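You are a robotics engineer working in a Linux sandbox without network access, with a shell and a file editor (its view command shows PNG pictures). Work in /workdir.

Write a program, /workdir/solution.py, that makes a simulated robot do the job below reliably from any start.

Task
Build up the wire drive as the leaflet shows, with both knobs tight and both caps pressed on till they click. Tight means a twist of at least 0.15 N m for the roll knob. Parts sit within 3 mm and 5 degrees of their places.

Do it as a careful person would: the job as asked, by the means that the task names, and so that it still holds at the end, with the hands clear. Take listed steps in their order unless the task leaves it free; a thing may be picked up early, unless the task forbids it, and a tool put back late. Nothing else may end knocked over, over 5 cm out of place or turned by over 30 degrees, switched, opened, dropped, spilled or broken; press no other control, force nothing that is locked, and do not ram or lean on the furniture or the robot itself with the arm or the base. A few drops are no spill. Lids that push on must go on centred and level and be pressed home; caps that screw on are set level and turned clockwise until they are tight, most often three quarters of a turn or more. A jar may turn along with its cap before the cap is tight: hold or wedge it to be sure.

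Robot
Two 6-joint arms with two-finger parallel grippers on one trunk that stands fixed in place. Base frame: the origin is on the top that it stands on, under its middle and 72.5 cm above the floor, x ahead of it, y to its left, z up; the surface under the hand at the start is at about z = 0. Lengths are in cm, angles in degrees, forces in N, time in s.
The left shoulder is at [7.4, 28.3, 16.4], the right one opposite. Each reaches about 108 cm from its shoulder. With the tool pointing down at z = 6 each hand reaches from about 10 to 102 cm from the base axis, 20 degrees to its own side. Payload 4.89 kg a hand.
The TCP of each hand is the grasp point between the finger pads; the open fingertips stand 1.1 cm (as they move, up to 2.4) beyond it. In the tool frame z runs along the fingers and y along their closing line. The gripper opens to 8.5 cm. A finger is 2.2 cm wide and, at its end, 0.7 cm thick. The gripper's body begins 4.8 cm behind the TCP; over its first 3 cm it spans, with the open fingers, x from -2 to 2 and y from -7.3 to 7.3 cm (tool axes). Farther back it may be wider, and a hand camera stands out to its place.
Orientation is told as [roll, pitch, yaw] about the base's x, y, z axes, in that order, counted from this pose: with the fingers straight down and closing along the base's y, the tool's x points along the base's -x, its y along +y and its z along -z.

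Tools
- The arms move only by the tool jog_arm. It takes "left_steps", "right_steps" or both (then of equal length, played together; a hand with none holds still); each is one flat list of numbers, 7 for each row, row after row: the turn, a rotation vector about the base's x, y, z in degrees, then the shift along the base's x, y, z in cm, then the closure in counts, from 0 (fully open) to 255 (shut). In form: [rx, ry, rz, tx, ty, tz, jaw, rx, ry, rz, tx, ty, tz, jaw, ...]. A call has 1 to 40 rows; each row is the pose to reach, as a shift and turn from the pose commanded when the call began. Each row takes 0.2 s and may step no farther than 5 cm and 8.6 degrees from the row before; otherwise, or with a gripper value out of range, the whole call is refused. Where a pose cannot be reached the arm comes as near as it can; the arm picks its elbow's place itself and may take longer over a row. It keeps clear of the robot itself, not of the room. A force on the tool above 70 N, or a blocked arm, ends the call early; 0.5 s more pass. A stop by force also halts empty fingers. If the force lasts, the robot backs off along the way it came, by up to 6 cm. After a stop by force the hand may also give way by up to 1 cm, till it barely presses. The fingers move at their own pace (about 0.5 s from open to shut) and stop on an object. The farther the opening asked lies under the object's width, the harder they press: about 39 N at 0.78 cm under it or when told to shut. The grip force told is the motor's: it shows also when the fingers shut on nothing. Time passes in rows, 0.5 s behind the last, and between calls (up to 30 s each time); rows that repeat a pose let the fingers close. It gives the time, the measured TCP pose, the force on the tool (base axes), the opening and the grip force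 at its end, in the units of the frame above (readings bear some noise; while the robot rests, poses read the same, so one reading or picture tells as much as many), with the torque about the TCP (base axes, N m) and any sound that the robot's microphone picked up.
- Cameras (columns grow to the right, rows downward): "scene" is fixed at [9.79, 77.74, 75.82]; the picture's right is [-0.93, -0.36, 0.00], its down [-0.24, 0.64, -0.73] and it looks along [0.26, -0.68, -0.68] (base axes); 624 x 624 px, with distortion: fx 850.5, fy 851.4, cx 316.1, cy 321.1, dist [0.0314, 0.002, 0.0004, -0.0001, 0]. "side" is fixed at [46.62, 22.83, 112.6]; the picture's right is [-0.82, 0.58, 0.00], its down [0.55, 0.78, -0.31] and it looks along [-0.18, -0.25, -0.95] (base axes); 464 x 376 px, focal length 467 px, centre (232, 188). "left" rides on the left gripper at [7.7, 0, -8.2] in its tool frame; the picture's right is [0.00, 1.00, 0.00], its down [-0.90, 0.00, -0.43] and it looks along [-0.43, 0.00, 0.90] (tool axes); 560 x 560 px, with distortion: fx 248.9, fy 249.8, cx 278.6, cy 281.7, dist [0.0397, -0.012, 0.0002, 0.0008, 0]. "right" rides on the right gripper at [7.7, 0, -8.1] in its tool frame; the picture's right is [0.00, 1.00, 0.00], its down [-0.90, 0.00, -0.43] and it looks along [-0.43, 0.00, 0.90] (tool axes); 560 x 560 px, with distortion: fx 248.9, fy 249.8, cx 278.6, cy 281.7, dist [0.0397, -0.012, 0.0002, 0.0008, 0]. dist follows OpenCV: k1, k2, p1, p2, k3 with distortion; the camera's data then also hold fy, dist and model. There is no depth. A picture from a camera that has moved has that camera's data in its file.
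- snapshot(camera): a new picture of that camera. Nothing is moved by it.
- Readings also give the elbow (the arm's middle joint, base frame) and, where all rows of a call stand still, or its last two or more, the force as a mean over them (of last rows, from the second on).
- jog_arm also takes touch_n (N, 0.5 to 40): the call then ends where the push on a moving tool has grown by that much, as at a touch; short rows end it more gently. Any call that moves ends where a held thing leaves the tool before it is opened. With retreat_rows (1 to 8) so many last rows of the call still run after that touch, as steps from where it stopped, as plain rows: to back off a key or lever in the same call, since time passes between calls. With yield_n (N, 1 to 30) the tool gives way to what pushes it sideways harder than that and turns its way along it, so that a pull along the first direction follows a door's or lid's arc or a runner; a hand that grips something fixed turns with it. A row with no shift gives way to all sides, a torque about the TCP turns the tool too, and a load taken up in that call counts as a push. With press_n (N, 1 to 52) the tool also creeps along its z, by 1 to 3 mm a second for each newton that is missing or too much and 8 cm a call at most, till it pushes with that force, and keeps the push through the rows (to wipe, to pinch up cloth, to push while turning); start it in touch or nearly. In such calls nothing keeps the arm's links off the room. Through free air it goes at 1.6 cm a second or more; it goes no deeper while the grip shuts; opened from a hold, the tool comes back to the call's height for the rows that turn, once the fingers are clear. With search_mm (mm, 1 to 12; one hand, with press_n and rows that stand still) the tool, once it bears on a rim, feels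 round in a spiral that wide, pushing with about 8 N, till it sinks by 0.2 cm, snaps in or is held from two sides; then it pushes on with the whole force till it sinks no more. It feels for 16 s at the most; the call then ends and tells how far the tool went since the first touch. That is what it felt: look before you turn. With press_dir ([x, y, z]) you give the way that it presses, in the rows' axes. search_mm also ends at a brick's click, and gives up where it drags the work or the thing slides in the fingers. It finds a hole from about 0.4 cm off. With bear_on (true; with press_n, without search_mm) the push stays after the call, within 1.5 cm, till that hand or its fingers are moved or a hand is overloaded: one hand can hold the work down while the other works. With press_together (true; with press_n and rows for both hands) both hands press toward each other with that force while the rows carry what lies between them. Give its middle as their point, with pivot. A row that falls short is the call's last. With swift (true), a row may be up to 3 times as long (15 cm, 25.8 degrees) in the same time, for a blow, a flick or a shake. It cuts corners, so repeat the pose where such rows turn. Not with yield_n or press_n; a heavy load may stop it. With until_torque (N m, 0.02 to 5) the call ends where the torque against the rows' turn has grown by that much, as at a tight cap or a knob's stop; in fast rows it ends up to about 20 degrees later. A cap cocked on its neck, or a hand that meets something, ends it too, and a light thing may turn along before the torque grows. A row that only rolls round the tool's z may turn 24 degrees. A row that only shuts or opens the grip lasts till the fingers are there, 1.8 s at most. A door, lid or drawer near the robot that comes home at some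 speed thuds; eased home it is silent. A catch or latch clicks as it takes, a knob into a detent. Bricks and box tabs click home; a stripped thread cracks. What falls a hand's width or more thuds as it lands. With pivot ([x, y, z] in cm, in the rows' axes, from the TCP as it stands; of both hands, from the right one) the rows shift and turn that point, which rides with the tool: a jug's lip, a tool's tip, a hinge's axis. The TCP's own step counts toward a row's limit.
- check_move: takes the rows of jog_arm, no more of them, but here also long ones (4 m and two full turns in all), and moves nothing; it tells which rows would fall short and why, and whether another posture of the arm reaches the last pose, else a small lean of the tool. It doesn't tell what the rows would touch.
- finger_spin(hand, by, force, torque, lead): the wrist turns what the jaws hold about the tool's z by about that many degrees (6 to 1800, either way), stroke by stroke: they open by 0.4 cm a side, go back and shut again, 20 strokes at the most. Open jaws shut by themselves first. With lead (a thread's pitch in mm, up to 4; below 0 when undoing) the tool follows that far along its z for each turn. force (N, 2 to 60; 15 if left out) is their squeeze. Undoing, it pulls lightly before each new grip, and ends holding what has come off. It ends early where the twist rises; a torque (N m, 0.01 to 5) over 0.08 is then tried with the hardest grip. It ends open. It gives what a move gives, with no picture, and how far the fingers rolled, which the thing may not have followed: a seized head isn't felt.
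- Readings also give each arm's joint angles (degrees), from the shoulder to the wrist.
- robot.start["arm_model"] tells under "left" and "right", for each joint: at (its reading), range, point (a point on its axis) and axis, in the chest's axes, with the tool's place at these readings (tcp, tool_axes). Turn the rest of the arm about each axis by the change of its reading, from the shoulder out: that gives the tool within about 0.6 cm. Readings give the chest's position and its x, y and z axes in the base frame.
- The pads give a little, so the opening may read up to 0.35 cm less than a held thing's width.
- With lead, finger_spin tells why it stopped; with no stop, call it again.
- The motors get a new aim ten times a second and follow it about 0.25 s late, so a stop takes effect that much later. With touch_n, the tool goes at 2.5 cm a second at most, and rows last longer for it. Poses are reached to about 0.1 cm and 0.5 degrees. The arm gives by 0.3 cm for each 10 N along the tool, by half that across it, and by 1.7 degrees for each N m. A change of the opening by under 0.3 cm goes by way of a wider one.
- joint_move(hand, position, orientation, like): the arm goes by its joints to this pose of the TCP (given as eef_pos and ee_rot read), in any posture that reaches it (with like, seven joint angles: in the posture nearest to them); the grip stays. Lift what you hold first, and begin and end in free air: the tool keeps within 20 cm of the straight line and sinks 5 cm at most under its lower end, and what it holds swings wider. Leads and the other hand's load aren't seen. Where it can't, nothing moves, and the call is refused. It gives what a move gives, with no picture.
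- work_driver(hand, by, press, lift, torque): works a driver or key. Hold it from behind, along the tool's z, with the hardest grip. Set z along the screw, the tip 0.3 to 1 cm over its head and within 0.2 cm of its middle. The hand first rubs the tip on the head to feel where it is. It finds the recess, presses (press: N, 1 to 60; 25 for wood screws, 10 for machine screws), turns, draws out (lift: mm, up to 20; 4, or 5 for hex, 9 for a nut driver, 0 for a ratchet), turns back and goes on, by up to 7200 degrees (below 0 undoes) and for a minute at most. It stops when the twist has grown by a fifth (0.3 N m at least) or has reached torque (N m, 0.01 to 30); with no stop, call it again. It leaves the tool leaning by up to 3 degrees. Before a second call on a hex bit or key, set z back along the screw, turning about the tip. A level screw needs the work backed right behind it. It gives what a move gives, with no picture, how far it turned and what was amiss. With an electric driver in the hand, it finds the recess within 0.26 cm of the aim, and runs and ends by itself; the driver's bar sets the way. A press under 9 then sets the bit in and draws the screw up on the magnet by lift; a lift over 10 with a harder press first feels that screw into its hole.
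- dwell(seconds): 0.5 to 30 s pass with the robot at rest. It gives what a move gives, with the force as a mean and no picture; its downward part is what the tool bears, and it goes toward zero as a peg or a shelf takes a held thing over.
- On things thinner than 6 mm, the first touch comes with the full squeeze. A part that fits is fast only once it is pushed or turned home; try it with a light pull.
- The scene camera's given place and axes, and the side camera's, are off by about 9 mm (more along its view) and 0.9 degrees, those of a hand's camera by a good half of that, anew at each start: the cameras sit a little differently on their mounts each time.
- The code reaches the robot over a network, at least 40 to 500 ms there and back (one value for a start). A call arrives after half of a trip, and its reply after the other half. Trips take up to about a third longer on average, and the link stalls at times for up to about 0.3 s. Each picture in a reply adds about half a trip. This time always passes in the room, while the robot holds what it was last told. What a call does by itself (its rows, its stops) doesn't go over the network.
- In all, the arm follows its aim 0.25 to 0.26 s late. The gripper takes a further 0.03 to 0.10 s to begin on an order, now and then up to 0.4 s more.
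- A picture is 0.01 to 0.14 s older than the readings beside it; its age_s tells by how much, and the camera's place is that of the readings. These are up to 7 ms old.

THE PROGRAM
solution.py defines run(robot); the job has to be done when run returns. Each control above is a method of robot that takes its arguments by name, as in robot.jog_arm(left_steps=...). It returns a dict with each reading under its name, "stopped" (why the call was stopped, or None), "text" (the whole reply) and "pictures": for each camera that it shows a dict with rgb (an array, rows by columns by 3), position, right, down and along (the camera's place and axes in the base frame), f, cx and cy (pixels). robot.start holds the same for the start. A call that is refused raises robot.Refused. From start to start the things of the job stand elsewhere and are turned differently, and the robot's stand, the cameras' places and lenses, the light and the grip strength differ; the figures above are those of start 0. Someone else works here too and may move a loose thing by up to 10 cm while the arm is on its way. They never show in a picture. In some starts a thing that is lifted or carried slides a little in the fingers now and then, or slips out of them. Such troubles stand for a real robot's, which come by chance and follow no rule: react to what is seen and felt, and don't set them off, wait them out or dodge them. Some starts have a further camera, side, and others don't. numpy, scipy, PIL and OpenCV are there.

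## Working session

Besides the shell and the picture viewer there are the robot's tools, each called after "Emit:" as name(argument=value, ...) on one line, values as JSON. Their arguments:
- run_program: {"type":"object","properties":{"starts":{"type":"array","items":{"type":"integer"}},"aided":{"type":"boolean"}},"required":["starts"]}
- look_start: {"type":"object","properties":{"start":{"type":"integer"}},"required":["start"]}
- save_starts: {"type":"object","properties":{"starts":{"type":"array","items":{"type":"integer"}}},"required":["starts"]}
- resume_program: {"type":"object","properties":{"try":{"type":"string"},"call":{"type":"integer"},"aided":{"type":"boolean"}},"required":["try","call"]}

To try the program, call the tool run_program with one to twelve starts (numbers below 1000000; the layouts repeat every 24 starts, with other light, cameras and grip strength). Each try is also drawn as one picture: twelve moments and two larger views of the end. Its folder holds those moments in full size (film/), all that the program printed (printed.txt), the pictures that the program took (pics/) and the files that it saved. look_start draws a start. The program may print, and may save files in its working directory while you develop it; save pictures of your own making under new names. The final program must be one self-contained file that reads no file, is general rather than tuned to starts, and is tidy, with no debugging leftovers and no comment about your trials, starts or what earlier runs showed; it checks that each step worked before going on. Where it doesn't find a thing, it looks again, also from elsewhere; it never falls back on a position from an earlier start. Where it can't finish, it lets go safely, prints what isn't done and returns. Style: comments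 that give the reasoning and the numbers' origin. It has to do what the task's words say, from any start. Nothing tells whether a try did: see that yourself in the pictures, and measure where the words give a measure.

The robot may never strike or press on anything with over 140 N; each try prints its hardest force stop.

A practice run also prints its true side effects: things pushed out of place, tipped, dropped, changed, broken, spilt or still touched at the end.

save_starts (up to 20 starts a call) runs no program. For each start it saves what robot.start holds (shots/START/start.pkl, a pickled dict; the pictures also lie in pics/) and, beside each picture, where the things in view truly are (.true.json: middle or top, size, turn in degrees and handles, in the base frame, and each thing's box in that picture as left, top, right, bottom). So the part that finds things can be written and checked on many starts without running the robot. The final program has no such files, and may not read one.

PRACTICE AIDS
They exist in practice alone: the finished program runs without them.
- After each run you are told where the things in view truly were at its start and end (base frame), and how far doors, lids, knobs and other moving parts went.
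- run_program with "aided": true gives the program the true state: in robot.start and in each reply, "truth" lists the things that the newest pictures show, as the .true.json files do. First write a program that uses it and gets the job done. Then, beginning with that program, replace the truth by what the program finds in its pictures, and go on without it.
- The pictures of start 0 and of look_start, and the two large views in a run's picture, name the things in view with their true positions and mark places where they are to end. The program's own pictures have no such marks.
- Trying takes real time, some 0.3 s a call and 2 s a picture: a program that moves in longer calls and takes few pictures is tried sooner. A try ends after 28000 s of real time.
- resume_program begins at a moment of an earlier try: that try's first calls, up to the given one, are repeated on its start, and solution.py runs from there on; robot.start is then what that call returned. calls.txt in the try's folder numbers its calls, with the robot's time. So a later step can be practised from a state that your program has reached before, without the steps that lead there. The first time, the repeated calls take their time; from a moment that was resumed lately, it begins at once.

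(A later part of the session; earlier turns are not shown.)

```bash
cd /workdir && cat mk.sh && cat src/p1_core.py src/p2_shapes.py
```

```text
#!/bin/sh
cd /workdir; cat src/p*.py $(for x in "$@"; do echo src/dev_$x.py; done) > solution.py; python3 -m pyflakes solution.py 2>/dev/null; python3 -c "import ast;ast.parse(open('solution.py').read())"; wc -l solution.py
"""Builds up the wire drive with two arms, guided by the two hand cameras.

Lengths are in cm and angles in degrees, in the robot's base frame (the bench top is z = 0).
"""
from dataclasses import dataclass, replace
from functools import lru_cache
from itertools import islice

import cv2
import numpy as np
from scipy.spatial.transform import Rotation

UP = np.array([0.0, 0.0, 1.0])


class Failed(Exception):
    """A step did not work; the message says what was seen or felt."""


# ---------------------------------------------------------------------------- frames

def turn(axis, degrees):
    return Rotation.from_euler(axis, degrees, degrees=True).as_matrix()


def wrap(angle, period=360.0):
    return (angle + period / 2) % period - period / 2


def frame(position, rotation=np.eye(3)):
    pose = np.eye(4)
    pose[:3, :3], pose[:3, 3] = rotation, position
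    return pose


def upright(x, y, z, yaw):
    return frame([x, y, z], turn('z', yaw))


def lifted(pose, height):
    return frame(height * UP) @ pose


def apply(pose, points):
    return np.asarray(points, float) @ pose[:3, :3].T + pose[:3, 3]


def inverse(pose):
    return frame(-pose[:3, :3].T @ pose[:3, 3], pose[:3, :3].T)


def nudge(step):
    """A small motion from six numbers: the shift, then a rotation vector in radians."""
    return frame(step[:3], Rotation.from_rotvec(step[3:6]).as_matrix())


def yaw_of(pose):
    return np.degrees(np.arctan2(-pose[0, 1], pose[1, 1]))


def tilt_of(pose):
    return np.degrees(np.arccos(np.clip(pose[2, 2], -1, 1)))


def difference(first, second):
    """How far two poses lie apart, in cm and in degrees."""
    change = inverse(first) @ second
    return np.linalg.norm(change[:3, 3]), np.degrees(Rotation.from_matrix(change[:3, :3]).magnitude())


FINGERS_DOWN = np.diag([-1.0, 1.0, -1.0])


def tool_pose(x, y, z, yaw, lean=0.0):
    """The fingers close along the yaw's y; lean tips them toward the camera's side."""
    return frame([x, y, z], turn('z', yaw) @ turn('y', lean) @ FINGERS_DOWN)


# ---------------------------------------------------------------------------- pictures

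# The hand camera in the tool frame, from the robot's description: it looks 25.6 degrees inward.
CAMERA_MOUNT = frame([7.7, 0.0, -8.2], turn('y', -25.57) @ turn('z', 90))


class View:
    """A hand camera's picture, placed by the tool's measured pose and the hand's mount."""

    def __init__(self, picture, arm):
        self.arm, self.tool, self.gap = arm, arm.measured.copy(), arm.gap
        self.rgb = np.asarray(picture['rgb'], np.float32)
        self.size = self.rgb.shape[0]
        # The given centre counts from the picture's corner, array indices from a pixel's middle.
        self.focal = np.array([picture['f'], picture.get('fy', picture['f'])])
        self.centre = np.array([picture['cx'], picture['cy']]) - 0.5
        self.dist = np.array(picture.get('dist', np.zeros(5)), float)
        self.layers = {}
        self.hidden = 0.0       # a mask of known things that stand before what is looked for

    def layer(self, maker):
        """An image derived from this picture, made once."""
        if maker not in self.layers:
            self.layers[maker] = maker(self)
        return self.layers[maker]

    @property
    def pose(self):
        return self.tool @ self.arm.mount

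    @property
    def eye(self):
        return self.pose[:3, 3]

    def project(self, points, pose=None):
        local = apply(inverse(self.pose if pose is None else pose), points)
        depth = np.maximum(local[..., 2], 0.1)
        x, y = local[..., 0] / depth, local[..., 1] / depth
        k1, k2, p1, p2 = self.dist[:4]
        r2 = np.minimum(x * x + y * y, 3.0)     # the lens model only holds inside the picture
        gain = 1 + k1 * r2 + k2 * r2 * r2
        return np.stack([x * gain + 2 * p1 * x * y + p2 * (r2 + 2 * x * x),
                         y * gain + 2 * p2 * x * y + p1 * (r2 + 2 * y * y)], -1) * self.focal + self.centre

    def on_level(self, pixels, z):
        """Where the rays of these pixels meet the height z."""
        matrix = np.array([[self.focal[0], 0, self.centre[0]], [0, self.focal[1], self.centre[1]], [0, 0, 1]])
        flat = cv2.undistortPoints(np.asarray(pixels, float).reshape(-1, 1, 2), matrix, self.dist)[:, 0]
        rays = np.c_[flat, np.ones(len(flat))] @ self.pose[:3, :3].T
        return self.eye + rays * ((z - self.eye[2]) / np.minimum(rays[:, 2], -1e-3))[:, None]


def sample(image, pixels, mode=cv2.INTER_LINEAR):
    """The image's values at an array of (column, row) pairs; zero outside."""
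    pixels = np.asarray(pixels, np.float32)
    grid = pixels.reshape(-1, pixels.shape[-2], 2)
    return cv2.remap(image, grid, None, mode).reshape(pixels.shape[:-1] + image.shape[2:])


# ---------------------------------------------------------------------------- arms

OPEN = 8.5


def tip_length(gap):
    """How far the fingertips stand beyond the TCP: the fingers swing forward as they close."""
    return np.interp(gap, [1.8, 2.5, 3.5, 4.5, 5.8, 7.2, 8.5], [2.41, 2.38, 2.3, 2.18, 1.93, 1.55, 1.08])


def between(start, end, stride, swing):
    """Poses from start (left out) to end, at most stride cm and swing degrees apart."""
    spin = Rotation.from_matrix(end[:3, :3] @ start[:3, :3].T).as_rotvec()
    shift = end[:3, 3] - start[:3, 3]
    count = int(max(1, np.ceil(np.linalg.norm(shift) / stride), np.ceil(np.degrees(np.linalg.norm(spin)) / swing)))
    return [frame(start[:3, 3] + shift * k / count, Rotation.from_rotvec(spin * k / count).as_matrix() @ start[:3, :3])
            for k in range(1, count + 1)]


class Arm:
    """One arm with its gripper and camera. `aim` is the commanded pose, which rows count from."""

    def __init__(self, robot, name):
        self.robot, self.name = robot, name
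        self.side = 1 if name == 'left' else -1
        self.base = np.array(robot.start['arm_model'][name]['point'][0][:2])
        self.mount = CAMERA_MOUNT.copy()
        self.jaw = 0.0
        self.read(robot.start)
        self.aim = self.measured.copy()

    def read(self, reply):
        self.reply = reply
        attitude = Rotation.from_euler('xyz', reply[self.name + '_ee_rot'], degrees=True).as_matrix()
        self.measured = frame(reply[self.name + '_eef_pos'], attitude @ FINGERS_DOWN)
        self.gap = reply[self.name + '_finger_gap']
        self.twist = self.side * reply[self.name + '_joint angles'][-1]    # the right arm's readings are mirrored
        return reply

    def look(self):
        return View(self.robot.snapshot(camera=self.name)['pictures'][self.name], self)

    def rows(self, poses):
        flat, last = [], np.zeros(3)
        for pose in poses:
            spin = Rotation.from_matrix(pose[:3, :3] @ self.aim[:3, :3].T).as_rotvec(degrees=True)
            # Past half a turn, the same attitude is told the long way round, so that the rows run on.
            other = spin * (1 - 360 / max(np.linalg.norm(spin), 1e-6))
            last = min(spin, other, key=lambda option: np.linalg.norm(option - last))
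            flat += [*last, *(pose[:3, 3] - self.aim[:3, 3]), self.jaw]
        return [float(value) for value in flat]

    def can_follow(self, way):
        """Asks the robot whether these poses are in reach and clear of its own body."""
        return 'fall short' not in self.robot.check_move(**{self.name + '_steps': self.rows(way)})['text']

    def set_opening(self, gap):
        """The opening that the next rows ask for; it falls by 0.0336 cm a count."""
        self.jaw = float(np.clip((8.52 - gap) / 0.0336, 0, 255))

    def play(self, poses, **options):
        """One call of jog_arm. Returns why it ended early, or None."""
        reply = self.read(self.robot.jog_arm(**{self.name + '_steps': self.rows(poses)}, **options))
        stopped = reply['stopped'] or ('out of reach' if 'out of reach' in reply['text'] else None)
        if stopped or 'press_n' in options:
            self.aim = self.measured.copy()
        else:
            self.aim = poses[-1]
        return stopped

    def follow(self, way, stride=3.5, settle=0, **options):
        """Goes through the poses in short rows, and holds the last for `settle` rows more."""
        poses = [self.aim]
        for pose in way:
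            if not np.allclose(pose, poses[-1], atol=0.01) or len(poses) == 1 and pose is way[-1]:
                poses += between(poses[-1], pose, stride, 8)
        poses = poses[1:] + poses[-1:] * settle
        for first in range(0, len(poses), 40):
            stopped = self.play(poses[first:first + 40], **options)
            if stopped:
                return stopped
        return None

    def move(self, way, **options):
        """Follows a way through free air; to be stopped on it is a failure."""
        stopped = self.follow(way, **options)
        if stopped:
            raise Failed(f'the {self.name} arm did not get through: {stopped}')

    def align(self, pose):
        """Comes to rest at the pose. The readings are finer than the arm's aim, so it corrects by them."""
        self.move([pose], stride=1.0, settle=2)
        for _ in range(3):
            self.aim = self.measured.copy()
            shift, angle = difference(self.measured, pose)
            if shift < 0.03 and angle < 0.25:
                return
            self.move([pose], stride=1.0, settle=1)

    def grip(self, gap):
        """Sets the fingers where the hand is; a gap of 0 is the hardest grip."""
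        self.set_opening(gap)
        self.play([self.aim] * 2)


# ---------------------------------------------------------------------------- shapes

@dataclass
class Prism:
    """An upright cylinder (half is its radius) or block (half is a pair) in its owner's frame.

    `shows` tells which of its edges the fit relies on: 'all', only the 'sides' (pins, whose tips
    are chamfered), only the 'rim' (a hole, which takes up no room) or 'none'.
    """
    x: float
    y: float
    half: object
    foot: float
    top: float
    shows: str = 'all'
    bevel: float = 0.03

    @property
    def round(self):
        return np.isscalar(self.half)

    def distance(self, points, endless=False):
        """Signed distance of points from it; if endless, all that lies under it counts as inside."""
        flat = np.abs(points[..., :2] - [self.x, self.y])
        if self.round:
            across = np.hypot(flat[..., 0], flat[..., 1]) - self.half
        else:
            across = outside(flat[..., 0] - self.half[0], flat[..., 1] - self.half[1])
        height = points[..., 2] - self.top
        return outside(across, height if endless else np.maximum(height, self.foot - points[..., 2]))

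    def contour(self, spacing):
        """Points round its cross-section, about its own middle, with their outward normals."""
        if self.round:
            angles = np.linspace(0, 2 * np.pi, int(np.clip(2 * np.pi * self.half / spacing, 16, 48)), endpoint=False)
            normals = np.c_[np.cos(angles), np.sin(angles), 0 * angles]
            return self.half * normals, normals
        half, points, normals = np.array([*self.half, 0.0]), [], []
        for normal in np.array([[1.0, 0, 0], [0, 1, 0], [-1, 0, 0], [0, -1, 0]]):
            along = np.cross(UP, normal)
            length = abs(along @ half) - 0.15       # corners are blurred in a picture
            count = int(np.clip(2 * length / spacing, 6, 36))
            points.append(normal * half + np.linspace(-length, length, count)[:, None] * along)
            normals.append(np.tile(normal, (count, 1)))
        return np.vstack(points), np.vstack(normals)

    def surface(self):
        """Points round its foot and its top."""
        return np.vstack([self.contour(1.0)[0] + [self.x, self.y, z] for z in (self.foot, self.top)])

    def edges(self, eye):
        """Rows of (point, direction, outward) for the edges that this eye sees.

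        Outward points away from the body on its outline, and is zero on edges inside the outline.
        """
        middle = np.array([self.x, self.y, 0.0])
        eye = eye - middle
        points, normals = self.contour(0.22)
        along = np.cross(UP, normals)
        facing = np.sum((eye - points) * normals, 1) > 0
        found = [np.zeros((0, 3, 3))]

        def grazed(core, direction, side):
            """On a rounded edge the outline lies where the line of sight grazes it."""
            out = np.cross(direction, eye - core)
            out *= (np.sign(np.sum(out * side, 1)) / np.linalg.norm(out, axis=1))[:, None]
            found.append(np.stack([middle + core + self.bevel * out, direction, out], 1))

        top_edge = np.stack([middle + points + self.top * UP, along, 0 * along], 1)
        if self.shows == 'rim':
            return top_edge
        if self.shows == 'all':
            core = points - self.bevel * normals
            grazed(core[~facing] + (self.top - self.bevel) * UP, along[~facing], normals[~facing] + UP)
            grazed(core[facing] + (self.foot + self.bevel) * UP, along[facing], normals[facing] - UP)
            if self.bevel < 0.1:        # only a sharp edge shows between top and side
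                found.append(top_edge[facing])
        # Upright outlines stand where the side turns away, if the eye looks slantwise enough.
        if np.hypot(*eye[:2]) * (self.top - self.foot) > 0.4 * abs(eye[2] - self.top):
            heights = np.linspace(0.25, 0.75, 6)[:, None] * (self.top - self.foot) + self.foot
            for k in np.flatnonzero(facing != np.roll(facing, 1)):
                side = normals[k] + normals[k - 1]
                corner = side[:2] / (np.linalg.norm(side) if self.round else 1) * (np.array(self.half) - self.bevel)
                grazed(np.r_[corner, 0] + heights * UP, np.tile(UP, (6, 1)), side)
        return np.concatenate(found)


def outside(a, b):
    """Signed distance from the corner where both a and b are below zero."""
    return np.hypot(np.maximum(a, 0), np.maximum(b, 0)) + np.minimum(np.maximum(a, b), 0)


def distance_to(shape, pose, points, endless=False):
    local = apply(inverse(pose), points)
    return np.min([prism.distance(local, endless) for prism in shape if prism.shows != 'rim'], 0)


def screened(points, eye, shape):
    """Which points have this shape between them and the eye."""
    rays = eye - points
    rays /= np.linalg.norm(rays, axis=-1, keepdims=True)
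    steps = np.r_[np.arange(0.3, 3, 0.25), np.arange(3, 14, 0.5)]
    return distance_to(shape, np.eye(4), points[:, None] + steps[:, None] * rays[:, None]).min(1) < 0.05


# All sizes were measured by fitting these shapes to hand-camera pictures from many sides.
# The fixture's frame: under the plate's middle, x toward the motor, y along the wire.
PLATE_TOP = 6.0
FIXTURE = [Prism(0, 0, (6.68, 10.45), 4.8, PLATE_TOP, bevel=0.16),     # plate
           Prism(0, 0, (7.62, 10.89), 0, 0.9, bevel=0.1),              # blue base
           Prism(0, 0, (5.5, 8.5), 0.9, 4.8, 'none'),                  # gear housing
           Prism(8.9, 0, (3.4, 1.9), 1.0, 4.8, 'none'),                # motor
           Prism(5.03, 0, 0.59, PLATE_TOP, 10.6, 'sides')]             # the guard's rest
for _y in (1, -1):
    FIXTURE += [Prism(-5.27, 9.4 * _y, 0.59, PLATE_TOP, 10.6, 'sides'),    # post
                Prism(-5.27, 9.4 * _y, 0.3, 10.6, 11.6, 'none'),           # its pin
                Prism(-2.8, 3.7 * _y, (0.5, 0.5), PLATE_TOP, 7.9),         # square shaft
                Prism(-2.8, 3.7 * _y, 0.3, 7.9, 9.0, 'none'),              # its stud
                Prism(2.58, 5.85 * _y, 0.29, PLATE_TOP, 7.2, 'sides'),     # the arm's stop pin
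                Prism(3.99, 7.53 * _y, 0.29, PLATE_TOP, 7.6, 'sides')]     # the arm's pivot pin
FIXTURE += [Prism(-0.8, _y, (0.95, 1.35), PLATE_TOP, 6.5, 'none') for _y in (-8, 0, 8)]    # pockets

# The robot's own trunk in the base frame: foot, bracket and the lower part of the pole.
TRUNK = [Prism(0, 0, 4.6, 0, 4.5, 'none'), Prism(0, 0, 3.5, 4.5, 8.5, 'none'),
         Prism(-1.5, 0, (8.5, 2.3), 8.3, 10.0, 'none'), Prism(-1, 0, 2.5, 10, 20, 'none')]
ARM_FOOT = [Prism(0, 0, 7.6, 0, 2.5, 'none'), Prism(0, 0, 6.0, 2.5, 22, 'none')]


@dataclass(eq=False)
class Grip:
    """A way to hold a part, in the part's frame."""
    width: float
    tips: float             # height of the fingertips over its foot
    yaws: tuple = tuple(range(0, 360, 15))      # of the hand; a round thing takes any
    along: float = 0.0      # place along its x
    exact: bool = True      # if not, it only serves to bring the part to a better place


@dataclass(eq=False)
class Kind:
    """A kind of part, standing on its foot, and how it is held."""
    name: str
    colour: str
    shape: list
    symmetry: float     # it looks the same after this turn; 0 if it is round
    grips: list
    lead_in: float      # how far over its seat it can first meet something


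# The fingertips stay clear of what surrounds each seat: the pockets' walls (0.5 high) for a
# guide, the guides' tops for a knob while it is spun, the pressure roll for a cap. A pressure arm
# is held midway between its two holes, or fetched by its axle.
GUIDE = Kind('wire guide', 'yellow', [Prism(0, 0, (0.98, 0.58), 0, 2.4, bevel=0.05)], 180,
             [Grip(1.2, 0.9, (0, 180)), Grip(2.0, 0.9, (90, 270)), Grip(2.3, 0.6, exact=False)], 0.5)
SPACER = Kind('roll spacer', 'grey', [Prism(0, 0, 1.28, 0, 0.8), Prism(0, 0, 0.75, 0, 0.8, 'rim')], 0,
              [Grip(2.6, 0.18)], 3.0)
LEVER = Kind('pressure arm', 'red',
             [Prism(0, 0, (3.39, 0.89), 0, 0.8), Prism(-2.5, 0, 0.39, 0.8, 3.0, bevel=0.1),
              Prism(2.5, 0, 0.33, 0, 0.8, 'rim'), Prism(0.3, 0, 0.33, 0, 0.8, 'rim')], 360,
             [Grip(1.8, 0.18, (0, 180), 1.4), Grip(0.8, 1.2, along=-2.5, exact=False)], 1.6)
DRIVE_ROLL = Kind('drive roll', 'grey', [Prism(0, 0, 1.96, 0, 1.2), Prism(0, 0, (0.52, 0.52), 0, 1.2, 'rim')], 90,
                  [Grip(4.0, 0.25)], 2.2)
PRESSURE_ROLL = Kind('pressure roll', 'grey', [Prism(0, 0, 1.48, 0, 1.2), Prism(0, 0, 0.45, 0, 1.2, 'rim')], 0,
                     [Grip(3.0, 0.25)], 2.2)
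KNOB = Kind('roll knob', 'yellow', [Prism(0, 0, 1.19, 0, 1.6), Prism(0, 0, 0.32, 0, 1.6, 'rim')], 0,
            [Grip(2.4, 0.55)], 1.0)
CAP = Kind('axle cap', 'blue', [Prism(0, 0, 0.88, 0, 1.4, bevel=0.2)], 0, [Grip(1.8, 0.4)], 1.0)
GUARD = Kind('drive guard', 'yellow',
             [Prism(0, 0, (10.3, 6.0), 0, 0.36), Prism(0, 0, 1.17, 0.36, 2.8, bevel=0.15),
              Prism(9.4, -5.11, 0.34, 0, 0.36, 'rim'), Prism(-9.4, -5.11, 0.34, 0, 0.36, 'rim')], 360,
             [Grip(2.4, 1.0)], 1.0)
KINDS = [GUIDE, SPACER, LEVER, DRIVE_ROLL, PRESSURE_ROLL, KNOB, CAP, GUARD]

# The leaflet's steps 2 to 9 in their order: each part's seat in the fixture's frame.
SEATS = [(GUIDE, upright(-0.8, y, 6.0, 90)) for y in (0, -8, 8)] + [
    (kind, upright(x, y * side, z, yaw * side))
    for kind, x, y, z, yaw in [(SPACER, -2.8, 3.7, 6.0, 0), (LEVER, 2.385, 5.615, 6.0, 50),
                               (DRIVE_ROLL, -2.8, 3.7, 6.8, 0), (PRESSURE_ROLL, 0.78, 3.7, 6.8, 0),
                               (KNOB, -2.8, 3.7, 8.0, 0), (CAP, 0.78, 3.7, 8.0, 0)]
    for side in (-1, 1)] + [(GUARD, upright(-0.16, 0, 10.6, -90))]


def finger_profile(gap):
    """Rows of (tool z, half width in x, inner y, outer y) from a fingertip back to the palm.

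    Read off pictures of the gripper: a finger thickens from 0.7 at its tip to 3 at its link.
    """
    tip, inner = tip_length(gap), gap / 2
    return np.array([[tip, 1.1, inner, inner + 0.7], [tip - 1.5, 1.1, inner, inner + 1.3],
                     [tip - 3.75, 1.35, inner, inner + 2.0], [tip - 5.0, 1.95, inner, inner + 3.0],
                     [-5.5, 2.0, 0.0, min(inner + 5.4, 7.3)], [-7.8, 2.0, 0.0, 7.3]])


def silhouette(view, solids, margin):
    """The pixels that these convex bodies (each given by its corners) cover, with a margin."""
    mask = np.zeros((view.size, view.size), np.uint8)
    for corners in solids:
        corners = corners[apply(inverse(view.pose), corners)[:, 2] > 1]
        if len(corners):
            cv2.fillConvexPoly(mask, cv2.convexHull(view.project(corners).round().astype(np.int32)), 1)
    return cv2.dilate(mask, np.ones((2 * margin + 1,) * 2, np.uint8)).astype(np.float32)


def finger_mask(view):
    profile = finger_profile(view.gap)
    return silhouette(view, [apply(view.tool, [(x, side * y, z) for z, half, *ys in pair for x in (half, -half) for y in ys])
                             for side in (1, -1) for pair in zip(profile, profile[1:])], 3)


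def body_mask(view, bodies):
    return silhouette(view, [np.maximum(apply(pose, prism.surface()), [-np.inf, -np.inf, 0])
                             for shape, pose in bodies for prism in shape], 2)
```

```bash
cd /workdir && cat src/p3_fit.py src/p4_find.py
```

```text
# ---------------------------------------------------------------------------- fitting shapes to edges

def contrast_image(view):
    """Brightness, greenness and warmth: steel can match the bench in brightness, but not in hue."""
    return view.rgb @ np.array([[1 / 3, -1.0, 0.6], [1 / 3, 2.0, 0.0], [1 / 3, -1.0, -0.6]], np.float32)


def outline(view, shape, pose):
    """The shape's edges, as in Prism.edges, that nothing known hides."""
    eye, found = apply(inverse(pose), view.eye), []
    for prism in shape:
        if prism.shows != 'none':
            edges = prism.edges(eye)
            others = [other for other in shape if other is not prism and other.shows != 'rim']
            found.append(edges[~screened(edges[:, 0], eye, others)] if others and len(edges) else edges)
    edges = np.concatenate(found) @ pose[:3, :3].T
    edges[:, 0] += pose[:3, 3]
    if len(edges):
        pixels = view.project(edges[:, 0])
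        inside = (pixels.min(1) > 6) & (pixels.max(1) < view.size - 7)
        edges = edges[inside & (sample(view.layer(finger_mask) + view.hidden, pixels) < 0.5)]
    return edges


def match_edges(view, edges, reach, colours=None):
    """Looks up to `reach` pixels to both sides of each model point for the picture's edge.

    With `colours`, only the place where these give way to others counts: that is rarely mistaken
    but less exact. Returns each point's miss in pixels (NaN where there is no edge) and how many
    pixels the point moves toward the edge for each cm that it is shifted along x, y and z.
    """
    points, directions, outward = edges.transpose(1, 0, 2)
    pose = view.pose
    pixels = view.project(points, pose)
    slopes = np.stack([view.project(points + 0.01 * axis, pose) - pixels for axis in np.eye(3)], 2) / 0.01
    along = np.einsum('nij,nj->ni', slopes, directions)
    along /= np.linalg.norm(along, axis=1, keepdims=True) + 1e-9
    across = along[:, ::-1] * [-1, 1]
    across[np.einsum('nij,nj,ni->n', slopes, outward, across) < 0] *= -1
    offsets = np.arange(-reach - 1, reach + 1.01, 0.25)
    lines = pixels[:, None] + offsets[:, None] * across[:, None]
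    image = view.layer(colour_layers if colours else contrast_image)
    profile = sum(sample(image, lines + k * along[:, None], cv2.INTER_CUBIC) for k in (-1, 0, 1)) / 3
    change = profile[:, :-4] - profile[:, 4:]       # over one pixel
    if colours:
        slope = 20 * change[..., [COLOURS.index(colour) for colour in colours]].sum(2).clip(0)
    else:
        slope = np.linalg.norm(change, axis=2)
    before, peak, after, offsets = slope[:, :-4], slope[:, 2:-2], slope[:, 4:], offsets[4:-4]
    # An edge is a peak well over the pictures' grain; a strong one counts for more, a near one too.
    is_edge = (peak >= slope[:, 1:-3]) & (peak > slope[:, 3:-1]) & (peak > 4)
    merit = is_edge * np.sqrt(peak) * np.exp(-0.7 * (offsets / reach) ** 2)
    best = np.arange(len(points)), merit.argmax(1)
    bend = np.minimum(before[best] - 2 * peak[best] + after[best], -1e-6)
    miss = offsets[best[1]] + 0.5 * np.clip(0.5 * (before[best] - after[best]) / bend, -1, 1)
    return np.where(is_edge[best], miss, np.nan), np.einsum('nij,ni->nj', slopes, across)


def fit(shape, pose, views, spread, reaches=(5, 3, 2, 1.5), colours=None, axes=np.eye(3), calibrate=()):
    """Moves a shape till its edges lie on the pictures' edges, by robust least squares.

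    `spread` tells how far it may be expected to be off, as shifts and turns about `axes` (zero
    holds it fast). The camera mounts of the arms in `calibrate` are adjusted along with it.
    Returns the pose and the share of its edge points that then lie on an edge.
    """
    spread = np.r_[spread[:3], np.radians(spread[3:])]
    # The mounts are said to be off by some 5 mm and 0.5 degrees.
    spread = np.r_[spread, np.tile([0.5] * 3 + [np.radians(0.5)] * 3, len(calibrate))]
    # Strong colours bleed up to 3 pixels beyond the outline; that is one more unknown.
    spread = np.r_[spread, 2.0 * bool(colours)]
    total, support = np.zeros(len(spread)), 0.0
    for reach in reaches:
        slopes, misses = [], []
        for view in views:
            edges = outline(view, shape, pose)
            edges = edges[edges[:, 2].any(1)] if colours else edges
            if len(edges):
                points, (miss, pull) = edges[:, 0], match_edges(view, edges, reach, colours)
                blocks = [pull @ axes, np.cross(points - pose[:3, 3], pull) @ axes]
                for arm in calibrate:
                    camera = -view.pose[:3, :3] * (view.arm is arm)
                    blocks += [pull @ camera, np.cross(points - view.eye, pull) @ camera]
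                slopes.append(np.hstack(blocks + [np.ones((len(miss), 1))]) * spread)
                misses.append(miss)
        if sum(map(len, misses)) < 12:
            return pose, 0.0
        slopes, misses = np.vstack(slopes), np.concatenate(misses)
        seen = ~np.isnan(misses)
        slopes, misses, step = slopes[seen], misses[seen], np.zeros(len(spread))
        for width in np.array([3, 2, 1.5, 1, 1, 1]) * reach / 5:
            weights = 1 / (1 + ((misses - slopes @ step) / width) ** 2) ** 2
            step = np.linalg.solve((slopes.T * weights) @ slopes + np.eye(len(spread)),
                                   (slopes.T * weights) @ misses - total)
        support = np.sum(np.exp(-((misses - slopes @ step) / 0.8) ** 2)) / len(seen)
        total[:-1] += step[:-1]
        step = step * spread
        pose = frame(pose[:3, 3] + axes @ step[:3], Rotation.from_rotvec(axes @ step[3:6]).as_matrix() @ pose[:3, :3])
        for k, arm in enumerate(calibrate):
            arm.mount = arm.mount @ nudge(step[6 * k + 6:])
    return pose, support


# ---------------------------------------------------------------------------- finding things

def hues(rgb):
    """Greenness and warmth as log ratios, which shadows leave nearly unchanged."""
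    red, green, blue = np.log(cv2.GaussianBlur(rgb, (0, 0), 0.6) + 6).transpose(2, 0, 1)
    return green - (red + blue) / 2, red - blue


def bench_hue(views):
    """The bench's hue in one camera: the commonest greenish one in its overview pictures."""
    greenness, warmth = np.concatenate([np.array(hues(view.rgb[:view.size * 3 // 5])).reshape(2, -1) for view in views], 1)
    keep = (greenness > 0.08) & (abs(warmth) < 0.5)
    for _ in range(3):
        hue = np.median(greenness[keep]), np.median(warmth[keep])
        keep = (abs(greenness - hue[0]) < 0.05) & (abs(warmth - hue[1]) < 0.1)
    return hue


COLOURS = ['grey', 'yellow', 'red', 'blue']


def colour_layers(view):
    """For each pixel, how surely it is grey, yellow, red or blue; the bench is none of them.

    Counted from the bench's hue, grey things (steel, black, paper) lie 0.1 to 0.17 lower in
    greenness and red ones 0.4 lower; yellow and blue ones lie over 0.6 away in warmth.
    """
    greenness, warmth = hues(view.rgb)
    greenness, warmth = greenness - view.arm.bench_hue[0], warmth - view.arm.bench_hue[1]

    def over(value, limit, softness):
        return np.clip((value - limit) / softness + 0.5, 0, 1)

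    warm, blue = over(warmth, 0.3, 0.2), over(-warmth, 0.3, 0.2)
    red = warm * over(-greenness, 0.22, 0.1)
    grey = over(-greenness, 0.065, 0.04)
    # A black part's sides take on the bench's hue, but are under half as bright as it.
    bench, light = (1 - grey) * (1 - warm - blue), cv2.GaussianBlur(view.rgb[..., 1], (0, 0), 0.6)
    around = cv2.blur(bench * light, (61, 61)) / (cv2.blur(bench, (61, 61)) + 1e-3)
    grey = np.maximum(grey, over(-light / (around + 1), -0.5, 0.15)) * (1 - warm - blue)
    return np.dstack([grey, warm - red, red, blue]).astype(np.float32)


class TopView:
    """A grid over the bench, onto which pictures are laid as if they showed one level."""

    def __init__(self, low, high, cell):
        self.cell = cell
        self.points = np.stack(np.meshgrid(*[np.arange(a, b, cell) for a, b in zip(low, high)], indexing='ij'), -1)

    def colours(self, view, z):
        """The colour layers at this level, and where the view shows it at all."""
        pixels = view.project(np.dstack([self.points, np.full(self.points.shape[:2], z)]))
        shown = sample(1 - view.layer(finger_mask), pixels) > 0.99
        return sample(view.layer(colour_layers), pixels), shown

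    def section(self, views, z):
        """Where something may stand at this level: no view sees the bench through there.

        Things that only hide a spot from one side drop out. Also returns the mean colours.
        """
        filled, total, count = 1.0, 0.0, 0
        for view in views:
            colours, shown = self.colours(view, z)
            filled = np.minimum(filled, np.where(shown, colours.sum(2), 1))
            total, count = total + colours * shown[..., None], count + shown
        return filled, total / np.maximum(count, 1)[..., None]

    def best_match(self, image, pattern, size, yaws):
        """The place and yaw at which a pattern, a function of (x, y), agrees best with the image."""
        reach = int(size / self.cell)
        offsets = np.stack(np.meshgrid(*[np.arange(-reach, reach + 1) * self.cell] * 2, indexing='ij'), -1)
        best = (-np.inf,)
        for yaw in yaws:
            kernel = pattern(*(offsets @ turn('z', yaw)[:2, :2]).transpose(2, 0, 1)).astype(np.float32)
            score = cv2.filter2D(image.astype(np.float32), -1, kernel, borderType=cv2.BORDER_CONSTANT)
            cell = np.unravel_index(score.argmax(), score.shape)
            best = max(best, (score[cell] / kernel.clip(0).sum(), *self.points[cell], yaw))
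        return best


def slab(half, border):
    """A pattern that asks for a filled rectangle with nothing round it."""
    def pattern(x, y):
        distance = outside(abs(x) - half[0], abs(y) - half[1])
        return np.where(distance < 0, 1.0, np.where(distance < border, -1.0, 0.0))
    return pattern


# What the arms can reach of the bench, with the wall behind it.
WORKSPACE = (-8, -66), (80, 66)


def calibrate(pose, views):
    """Fits the fixture's pose and the cameras' mounts together. Returns the pose and its support."""
    arms = list({view.arm.name: view.arm for view in views}.values())
    spread = (1, 1, 0, 0, 0, 3)
    pose, _ = fit(FIXTURE[:1], pose, views, spread, (16, 10, 6, 4, 3), colours=['grey'], calibrate=arms)
    return fit(FIXTURE, pose, views, spread, (3, 2, 1.5, 1.5), calibrate=arms)


def find_fixture(views):
    """The fixture is the grey slab of the plate's size that stands free at the plate's height."""
    top = TopView(*WORKSPACE, 0.4)
    filled, colours = top.section(views, PLATE_TOP)
    score, x, y, yaw = top.best_match(filled * colours[..., 0], slab(FIXTURE[0].half, 3), 17, range(-90, 90, 3))
    if score < 0.4:
        return None
    # The plate looks the same half a turn round; its posts and pins do not.
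    arms = list({view.arm.name: view.arm for view in views}.values())
    pose, _ = fit(FIXTURE[:1], upright(x, y, 0, yaw), views, (1, 1, 0, 0, 0, 3), (9, 6, 4, 3), colours=['grey'], calibrate=arms)
    fits = [fit(FIXTURE, pose @ upright(0, 0, 0, half_turn), views, (0.3, 0.3, 0, 0, 0, 1), (2, 2)) for half_turn in (0, 180)]
    return max(fits, key=lambda result: result[1])[0]


WALL = [Prism(10, 0, (10, 150), 0, 150, 'none')]
# The leaflet is an A3 sheet (42 x 29.7) that leans back to a height of 26.5; x runs up the sheet.
LEAFLET = [Prism(14.85, 0, (14.85, 21.0), -20, 0, 'none')]
LEAFLET_LEAN = frame(np.zeros(3), turn('y', -np.degrees(np.arcsin(26.5 / 29.7))))


def find_surroundings(views):
    """The wall and the leaflet, as (shape, pose) pairs."""
    top = TopView(*WORKSPACE, 0.5)
    filled, _ = top.section(views, 0.2)
    bench = top.points[cv2.erode((filled < 0.3).astype(np.uint8), np.ones((3, 3))) > 0]
    # The wall is the line that the most bench touches, with no bench behind it.
    lines = []
    for yaw in np.arange(-30, 30.1, 0.5):
        depth = bench @ turn('z', yaw)[:2, 0]
        limit = np.percentile(depth, 99.9)
        lines.append((np.sum(depth > limit - 2), limit + 0.5, yaw))
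    _, limit, yaw = max(lines)
    wall = upright(0, 0, 0, yaw) @ frame([limit, 0, 0])
    found = [(WALL, wall)]

    def front_edge(x, y):
        distance = outside(-x, abs(y) - LEAFLET[0].half[1])
        return np.where(distance < 0, 1.0, -1.0) * (abs(distance) < 2) * (x < 12)

    filled *= apply(inverse(wall), np.dstack([top.points, filled * 0]))[..., 0] < -0.5
    score, x, y, yaw = top.best_match(filled, front_edge, 27, np.arange(-60, 60.1, 1.5))
    if score > 0.5:
        found.append((LEAFLET, upright(x, y, 0, yaw) @ LEAFLET_LEAN))
    return found


def bare_spots(views):
    """Points of a 2 cm grid round which the pictures show 3 cm of bare bench."""
    top = TopView(*WORKSPACE, 0.5)
    bare = cv2.erode((top.section(views, 0.2)[0] < 0.3).astype(np.uint8), np.ones((13, 13)), borderValue=0)
    return top.points[::4, ::4][bare[::4, ::4] > 0]


@dataclass(eq=False)
class Part:
    kind: Kind
    pose: np.ndarray
    support: float = 1.0    # the share of its edges that the pictures bore out

    @property
    def body(self):
        return self.kind.shape, self.pose

    @property
    def surface(self):
        return apply(self.pose, np.vstack([prism.surface() for prism in self.kind.shape]))


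def hole_contrast(kind, pose, views):
    """How strongly the pictures change across the rims of a part's holes, at just this pose."""
    strengths = []
    for view in views:
        edges = outline(view, [prism for prism in kind.shape if prism.shows == 'rim'], pose)
        if len(edges):
            across = 0.06 * np.cross(pose[:3, 2], edges[:, 1])
            inner, outer = [sample(view.layer(contrast_image), view.project(edges[:, 0] + way)) for way in (across, -across)]
            strengths.append(np.sqrt(np.linalg.norm(outer - inner, axis=1)))
    return np.concatenate(strengths).mean() if strengths else 0.0


def coloured_body(kind):
    """What shows of a part by its colour: of steel only the top, as its sides mirror the bench."""
    body = kind.shape[0]
    return replace(body, foot=body.top - 0.1) if kind in (SPACER, DRIVE_ROLL) else body


def locate(kind, pose, views):
    """Finds a part that stands near this pose. A guide's outline tells little of its yaw: all are tried."""
    parts = [fit_standing(kind, pose @ upright(0, 0, 0, yaw), views) for yaw in range(0, 180, 20 if kind is GUIDE else 180)]
    return max(parts, key=lambda part: part.support)


def fit_standing(kind, pose, views, slack=0.5):
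    """Fits a part that stands on the bench within about `slack` of this pose."""
    pixels_per_cm = views[0].focal[0] / min(np.linalg.norm(view.eye - pose[:3, 3]) for view in views)
    spread = (slack, slack, 0, 0, 0, 20 * bool(kind.symmetry))
    pose, _ = fit([coloured_body(kind)], pose, views, spread, np.geomspace(slack * pixels_per_cm + 2, 4, 3), COLOURS)
    if kind is DRIVE_ROLL:      # its outline gives its place; its square hole is tried at every yaw
        pose, _ = fit(kind.shape[:1], pose, views, spread, (2, 1.5))
        pose = max((pose @ upright(0, 0, 0, yaw) for yaw in range(-45, 45, 5)),
                   key=lambda trial: hole_contrast(kind, trial, views))
    return Part(kind, *fit(kind.shape, pose, views, spread, (2, 1.5, 1.5)))


def clearest_views(middle, radius, views):
    """The three nearest views that show bench all round this spot, so that nothing hides it."""
    angles = np.radians(range(0, 360, 10))
    ring = middle + (radius + 1.0) * np.c_[np.cos(angles), np.sin(angles), 0 * angles]
    rated = []
    for view in views:
        pixels = view.project(np.vstack([middle, ring]))
        shown = sample(1 - view.layer(finger_mask) - view.hidden, pixels) > 0.5
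        bench = shown & (sample(view.layer(colour_layers), pixels).sum(1) < 0.5)
        slant = view.eye - middle
        if shown[0] and bench[1:].mean() > 0.4:
            rated.append((bench[1:].mean() ** 2 * slant[2] / (slant @ slant), view))
    rated.sort(key=lambda entry: -entry[0])
    return [view for rating, view in rated[:3] if rating > 0.5 * rated[0][0]]


def identify(view, blob, views):
    """The standing part that best explains a blob of one view, judged by all views."""
    pixels = np.argwhere(blob)[:, ::-1]
    amounts = view.layer(colour_layers)[blob].sum(0)
    shares = dict(zip(COLOURS, amounts / amounts.sum()))
    trials = []
    for kind in KINDS:
        body = coloured_body(kind)
        level = (body.foot + body.top) / 2
        (x, y), sides, yaw = cv2.minAreaRect(view.on_level(pixels, level)[:, :2].astype(np.float32))
        yaw += 90 * (sides[1] > sides[0])
        # Brass that mirrors a lamp looks white. A slantwise look lengthens a part by its height.
        share = shares[kind.colour] + 0.5 * shares['grey'] * (kind is GUIDE)
        size = 2 * np.max(body.half)
        if share < 0.3 or not 0.6 * size < max(sides) < 1.2 * size + 1.5 * body.top:
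            continue
        clear = clearest_views(np.array([x, y, level]), size / 2, views) or [view]
        turns = (0, 180) if kind.symmetry == 360 else (0,)
        parts = [locate(kind, upright(x, y, 0, yaw + extra), clear) for extra in turns]
        trials.append(max(parts, key=lambda part: hole_contrast(kind, part.pose, clear) if kind is GUARD else part.support))
    return max(trials, key=lambda part: part.support, default=None)


def find_parts(views, fixed):
    """The loose parts that stand on the bench; `fixed` lists the (shape, pose) of all else.

    A part is a patch of its own amid the bench's green in at least one view.
    """
    parts = []
    for view in views:
        view.hidden = body_mask(view, fixed)
    for view in views:
        unexplained = view.layer(finger_mask) + view.hidden + body_mask(view, [part.body for part in parts]) == 0
        patches = (view.layer(colour_layers).sum(2) > 0.5) & unexplained
        count, labels, stats, middles = cv2.connectedComponentsWithStats(patches.astype(np.uint8))
        for k in range(1, count):
            spot = view.on_level(middles[k], 1.0)[0]
            ray = view.eye - spot
            area = stats[k, cv2.CC_STAT_AREA] * (ray @ view.pose[:3, 2] / view.focal[0]) ** 2
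            if 1.5 < area < 350 and np.hypot(*ray[:2]) < 1.3 * ray[2] and gap_between(spot[None], fixed) > 0.5:
                part = identify(view, labels == k, views)
                if part and part.support > 0.45 and gap_between(part.pose[None, :3, 3], fixed + [p.body for p in parts]) > 0.5:
                    parts.append(part)
    return parts
```

```bash
cd /workdir && cat src/p5_plan.py
```

```text
# ---------------------------------------------------------------------------- room for the hand

# From the robot's arm model: the wrist's middle lies 24.2 behind the TCP, 13.3 beside the plane
# of the upper arm and forearm, and 10 ahead of the forearm's end. Its housings are 5.5 in radius.
WRIST_BACK, WRIST_ASIDE, WRIST_AHEAD, WRIST_RADIUS = 24.2, 13.3, 10.0, 5.5
TWIST_LIMIT = 165       # the last joint ends at 175
TRAVEL_HEIGHT = 16.5    # what is held then clears the fixture's highest pins by 1.5


@lru_cache(maxsize=None)
def hand_points(gap):
    """Points on the hand's surface in the tool frame, closest together at the fingertips."""
    profile = finger_profile(gap)[::-1]
    points = []
    for z in np.r_[profile[-1, 0] - np.arange(0, 3, 0.4), np.arange(-1.5, -8, -0.9)]:
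        half, inner, outer = [np.interp(z, profile[:, 0], column) for column in profile[:, 1:].T]
        points += [(x, side * y, z) for side in (1, -1) for x in np.linspace(-half, half, 7)
                   for y in np.linspace(inner, outer, 3 if z > -3 else 7)]
    # The palm and flange are some 4.3 in radius; the camera is a 4.5 cube behind its lens.
    points += [(4.3 * np.cos(a), 4.3 * np.sin(a), z) for a in np.radians(range(0, 360, 20)) for z in np.arange(-8, -22, -1.5)]
    cube = np.stack(np.meshgrid(*[np.linspace(-2.3, 2.3, 5)] * 2, np.linspace(-4, 0.5, 4)), -1).reshape(-1, 3)
    return np.vstack([points, apply(CAMERA_MOUNT, cube)])


def gaps(points, obstacles):
    """How far each point is from the obstacles, each of which is taken to reach down to the bench."""
    return np.min([distance_to(shape, pose, points, endless=True) for shape, pose in obstacles], 0)


def gap_between(points, obstacles):
    return gaps(points, obstacles).min()


def lean_of(pose):
    return np.degrees(np.arcsin(np.clip(pose[2, 0], -1, 1)))


def arm_heading(arm, pose):
    """Which way the arm's plane points when the tool is at this pose."""
    wrist = apply(pose, [0, 0, -WRIST_BACK])[:2] - arm.base
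    aside = np.arcsin(min(WRIST_ASIDE / np.hypot(*wrist), 1.0))
    return np.degrees(np.arctan2(wrist[1], wrist[0]) + arm.side * aside)


def twist_of(arm, pose):
    """About the last joint's angle at this pose."""
    return wrap(yaw_of(pose) - arm_heading(arm, pose))


def wrist_room(arm, pose, obstacles):
    """How far the wrist and the forearm's end stay from the tall ones among the obstacles."""
    tall = [(shape, where) for shape, where in obstacles if shape is WALL or shape is LEAFLET or shape is FIXTURE]
    joints = [(0, 0, 0), (-WRIST_AHEAD, 0, 0)] + [(-WRIST_AHEAD - back, arm.side * WRIST_ASIDE, 0) for back in (0, 8, 16)]
    place = frame(apply(pose, [0, 0, -WRIST_BACK]), turn('z', arm_heading(arm, pose)))
    return gap_between(apply(place, joints), tall) - WRIST_RADIUS if tall else np.inf


def hand_room(tool, gap, obstacles):
    return gap_between(apply(tool, hand_points(round(gap, 1))), obstacles)


def in_sight(tool, point, obstacles):
    """Whether the hand's camera has a free line of sight to this point."""
    return gap_between(np.linspace(point, apply(tool, CAMERA_MOUNT[:3, 3]), 15), obstacles) > 0.5


def drawn_back(pose, height):
    """The pose drawn back along the fingers till it is at least this high."""
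    return pose @ frame([0, 0, min((height - pose[2, 3]) / pose[2, 2], 0)])


def swing(arm, goal, height, turning):
    """A way to the goal: back out to `height`, round the arm's own base, and in again.

    Going round keeps the hand out of the ring near the base that it cannot reach. The twist goes
    straight from one value to the other, so the last joint never passes its end; `turning`
    gives the part of the way (from, to) in which it does so.
    """
    first, last = drawn_back(arm.aim, height), drawn_back(goal, height)
    ends = []
    for pose, near in ((first, arm.twist), (last, 0)):
        x, y = pose[:2, 3] - arm.base
        twist = near + wrap(twist_of(arm, pose) - near)
        ends.append(np.array([np.hypot(x, y), np.arctan2(y, x), pose[2, 3], twist, lean_of(pose)]))
    change = ends[1] - ends[0]
    count = int(np.ceil(max(difference(first, last)[0] / 6, abs(change[3]) / 25 / np.ptp(turning), 2)))
    way = [first]
    for k in range(1, count):
        radius, bearing, z = (ends[0] + change * k / count)[:3]
        twist, lean = (ends[0] + change * np.interp(k / count, turning, (0, 1)))[3:]
        x, y = arm.base + radius * np.array([np.cos(bearing), np.sin(bearing)])
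        yaw = twist + np.degrees(bearing)
        for _ in range(4):      # a leaning tool's yaw moves its wrist, and so the arm's heading
            yaw = twist + arm_heading(arm, tool_pose(x, y, z, yaw, lean))
        way.append(tool_pose(x, y, z, yaw, lean))
    return way + [last, goal]


def clear_ways(arm, goal, obstacles, load=np.zeros((0, 3)), lowest=TRAVEL_HEIGHT):
    """The swings to the goal on which hand, wrist and load (points in the tool frame) touch nothing."""
    points = np.vstack([hand_points(round(arm.gap, 1))[::3], load])

    def room(pose):
        return min(gap_between(apply(pose, points), obstacles), wrist_room(arm, pose, obstacles))

    for height in sorted({lowest, TRAVEL_HEIGHT, 24, 33}):
        for turning in ((0, 1), (0.5, 1), (0, 0.5)):
            way = swing(arm, goal, height, turning)
            # Where a way begins or ends close to something, it may stay as close.
            needed = min(1.2, room(way[0]) - 0.2, room(way[-2]) - 0.2)
            if all(room(pose) > needed for pose in way[1:-2]):
                yield way


# ---------------------------------------------------------------------------- choosing a grasp

HOVER = 3.5         # this far over a grasp the fingertips clear the tallest loose part (3.0)
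PLAY = 0.6          # the least by which the fingers open wider than a part
# The least lean toward its own base with which a hand gets down so near to that base, by check_move.
REACH_RADIUS, REACH_LEAN = (13, 15, 19, 25, 25.5), (50, 35, 20, 20, 0)


@dataclass(eq=False)
class Grasp:
    arm: Arm
    part: Part
    grip: Grip
    yaw: float          # of the hand, in the part's frame
    lean: float
    room: float = 0.0   # round the hand
    merit: float = 0.0

    @property
    def tool(self):
        """The fingers are 2.2 wide: leaning, they take the part with their low corners."""
        x, y, z = apply(self.part.pose, [self.grip.along, 0, self.grip.tips])
        back = 0.83 * min(self.lean / 30, 1)
        tips = tool_pose(x, y, z + (1.1 - back) * np.sin(np.radians(self.lean)), yaw_of(self.part.pose) + self.yaw, self.lean)
        return tips @ frame([back, 0, -tip_length(self.grip.width)])

    @property
    def hold(self):
        """The part's pose in the tool frame."""
        return inverse(self.tool) @ self.part.pose


def suits(arm, tool):
    """A first guess at whether the arm gets to this pose; check_move has the last word."""
    x, y = tool[:2, 3] - arm.base
    least = np.interp(np.hypot(x, y), REACH_RADIUS, REACH_LEAN)
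    outward = abs(wrap(yaw_of(tool) - np.degrees(np.arctan2(y, x)))) < 50
    at_other_base = np.linalg.norm(tool[:2, 3] - arm.base * [1, -1]) < 28
    return abs(twist_of(arm, tool)) < TWIST_LIMIT and not at_other_base and (
        least == 0 or outward and lean_of(tool) > least - 8)


def grasps(arms, part, obstacles, grips, leans):
    """All grasps of a part that leave the hand room, each with its merit."""
    for grip in grips:
        for yaw in grip.yaws:
            for lean in leans:
                options = [Grasp(arm, part, grip, yaw, lean) for arm in arms]
                tool = options[0].tool
                options = [grasp for grasp in options if suits(grasp.arm, tool) and wrist_room(grasp.arm, tool, obstacles) > 0.5]
                room = hand_room(tool, grip.width + PLAY, obstacles) if options else 0
                if room > 0.15:
                    seen = in_sight(lifted(tool, HOVER), apply(part.pose, [grip.along, 0, 1]), obstacles)
                    for grasp in options:
                        stretch = np.linalg.norm(tool[:2, 3] - grasp.arm.base)
                        yield replace(grasp, room=room, merit=min(room, 1.0) + 0.6 * seen + 0.2 * grip.exact - 0.006 * lean
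                                      - 0.004 * max(stretch, 35) - 0.0005 * abs(twist_of(grasp.arm, tool)))


def seating(kind, seat, hold, yaw):
    """The tool pose that puts a held part on its seat, as near to this yaw as its symmetry allows."""
    extra = wrap(yaw - yaw_of(seat @ inverse(hold)))
    if kind.symmetry:
        extra -= wrap(extra, kind.symmetry)
    return seat @ upright(0, 0, 0, extra) @ inverse(hold)
```

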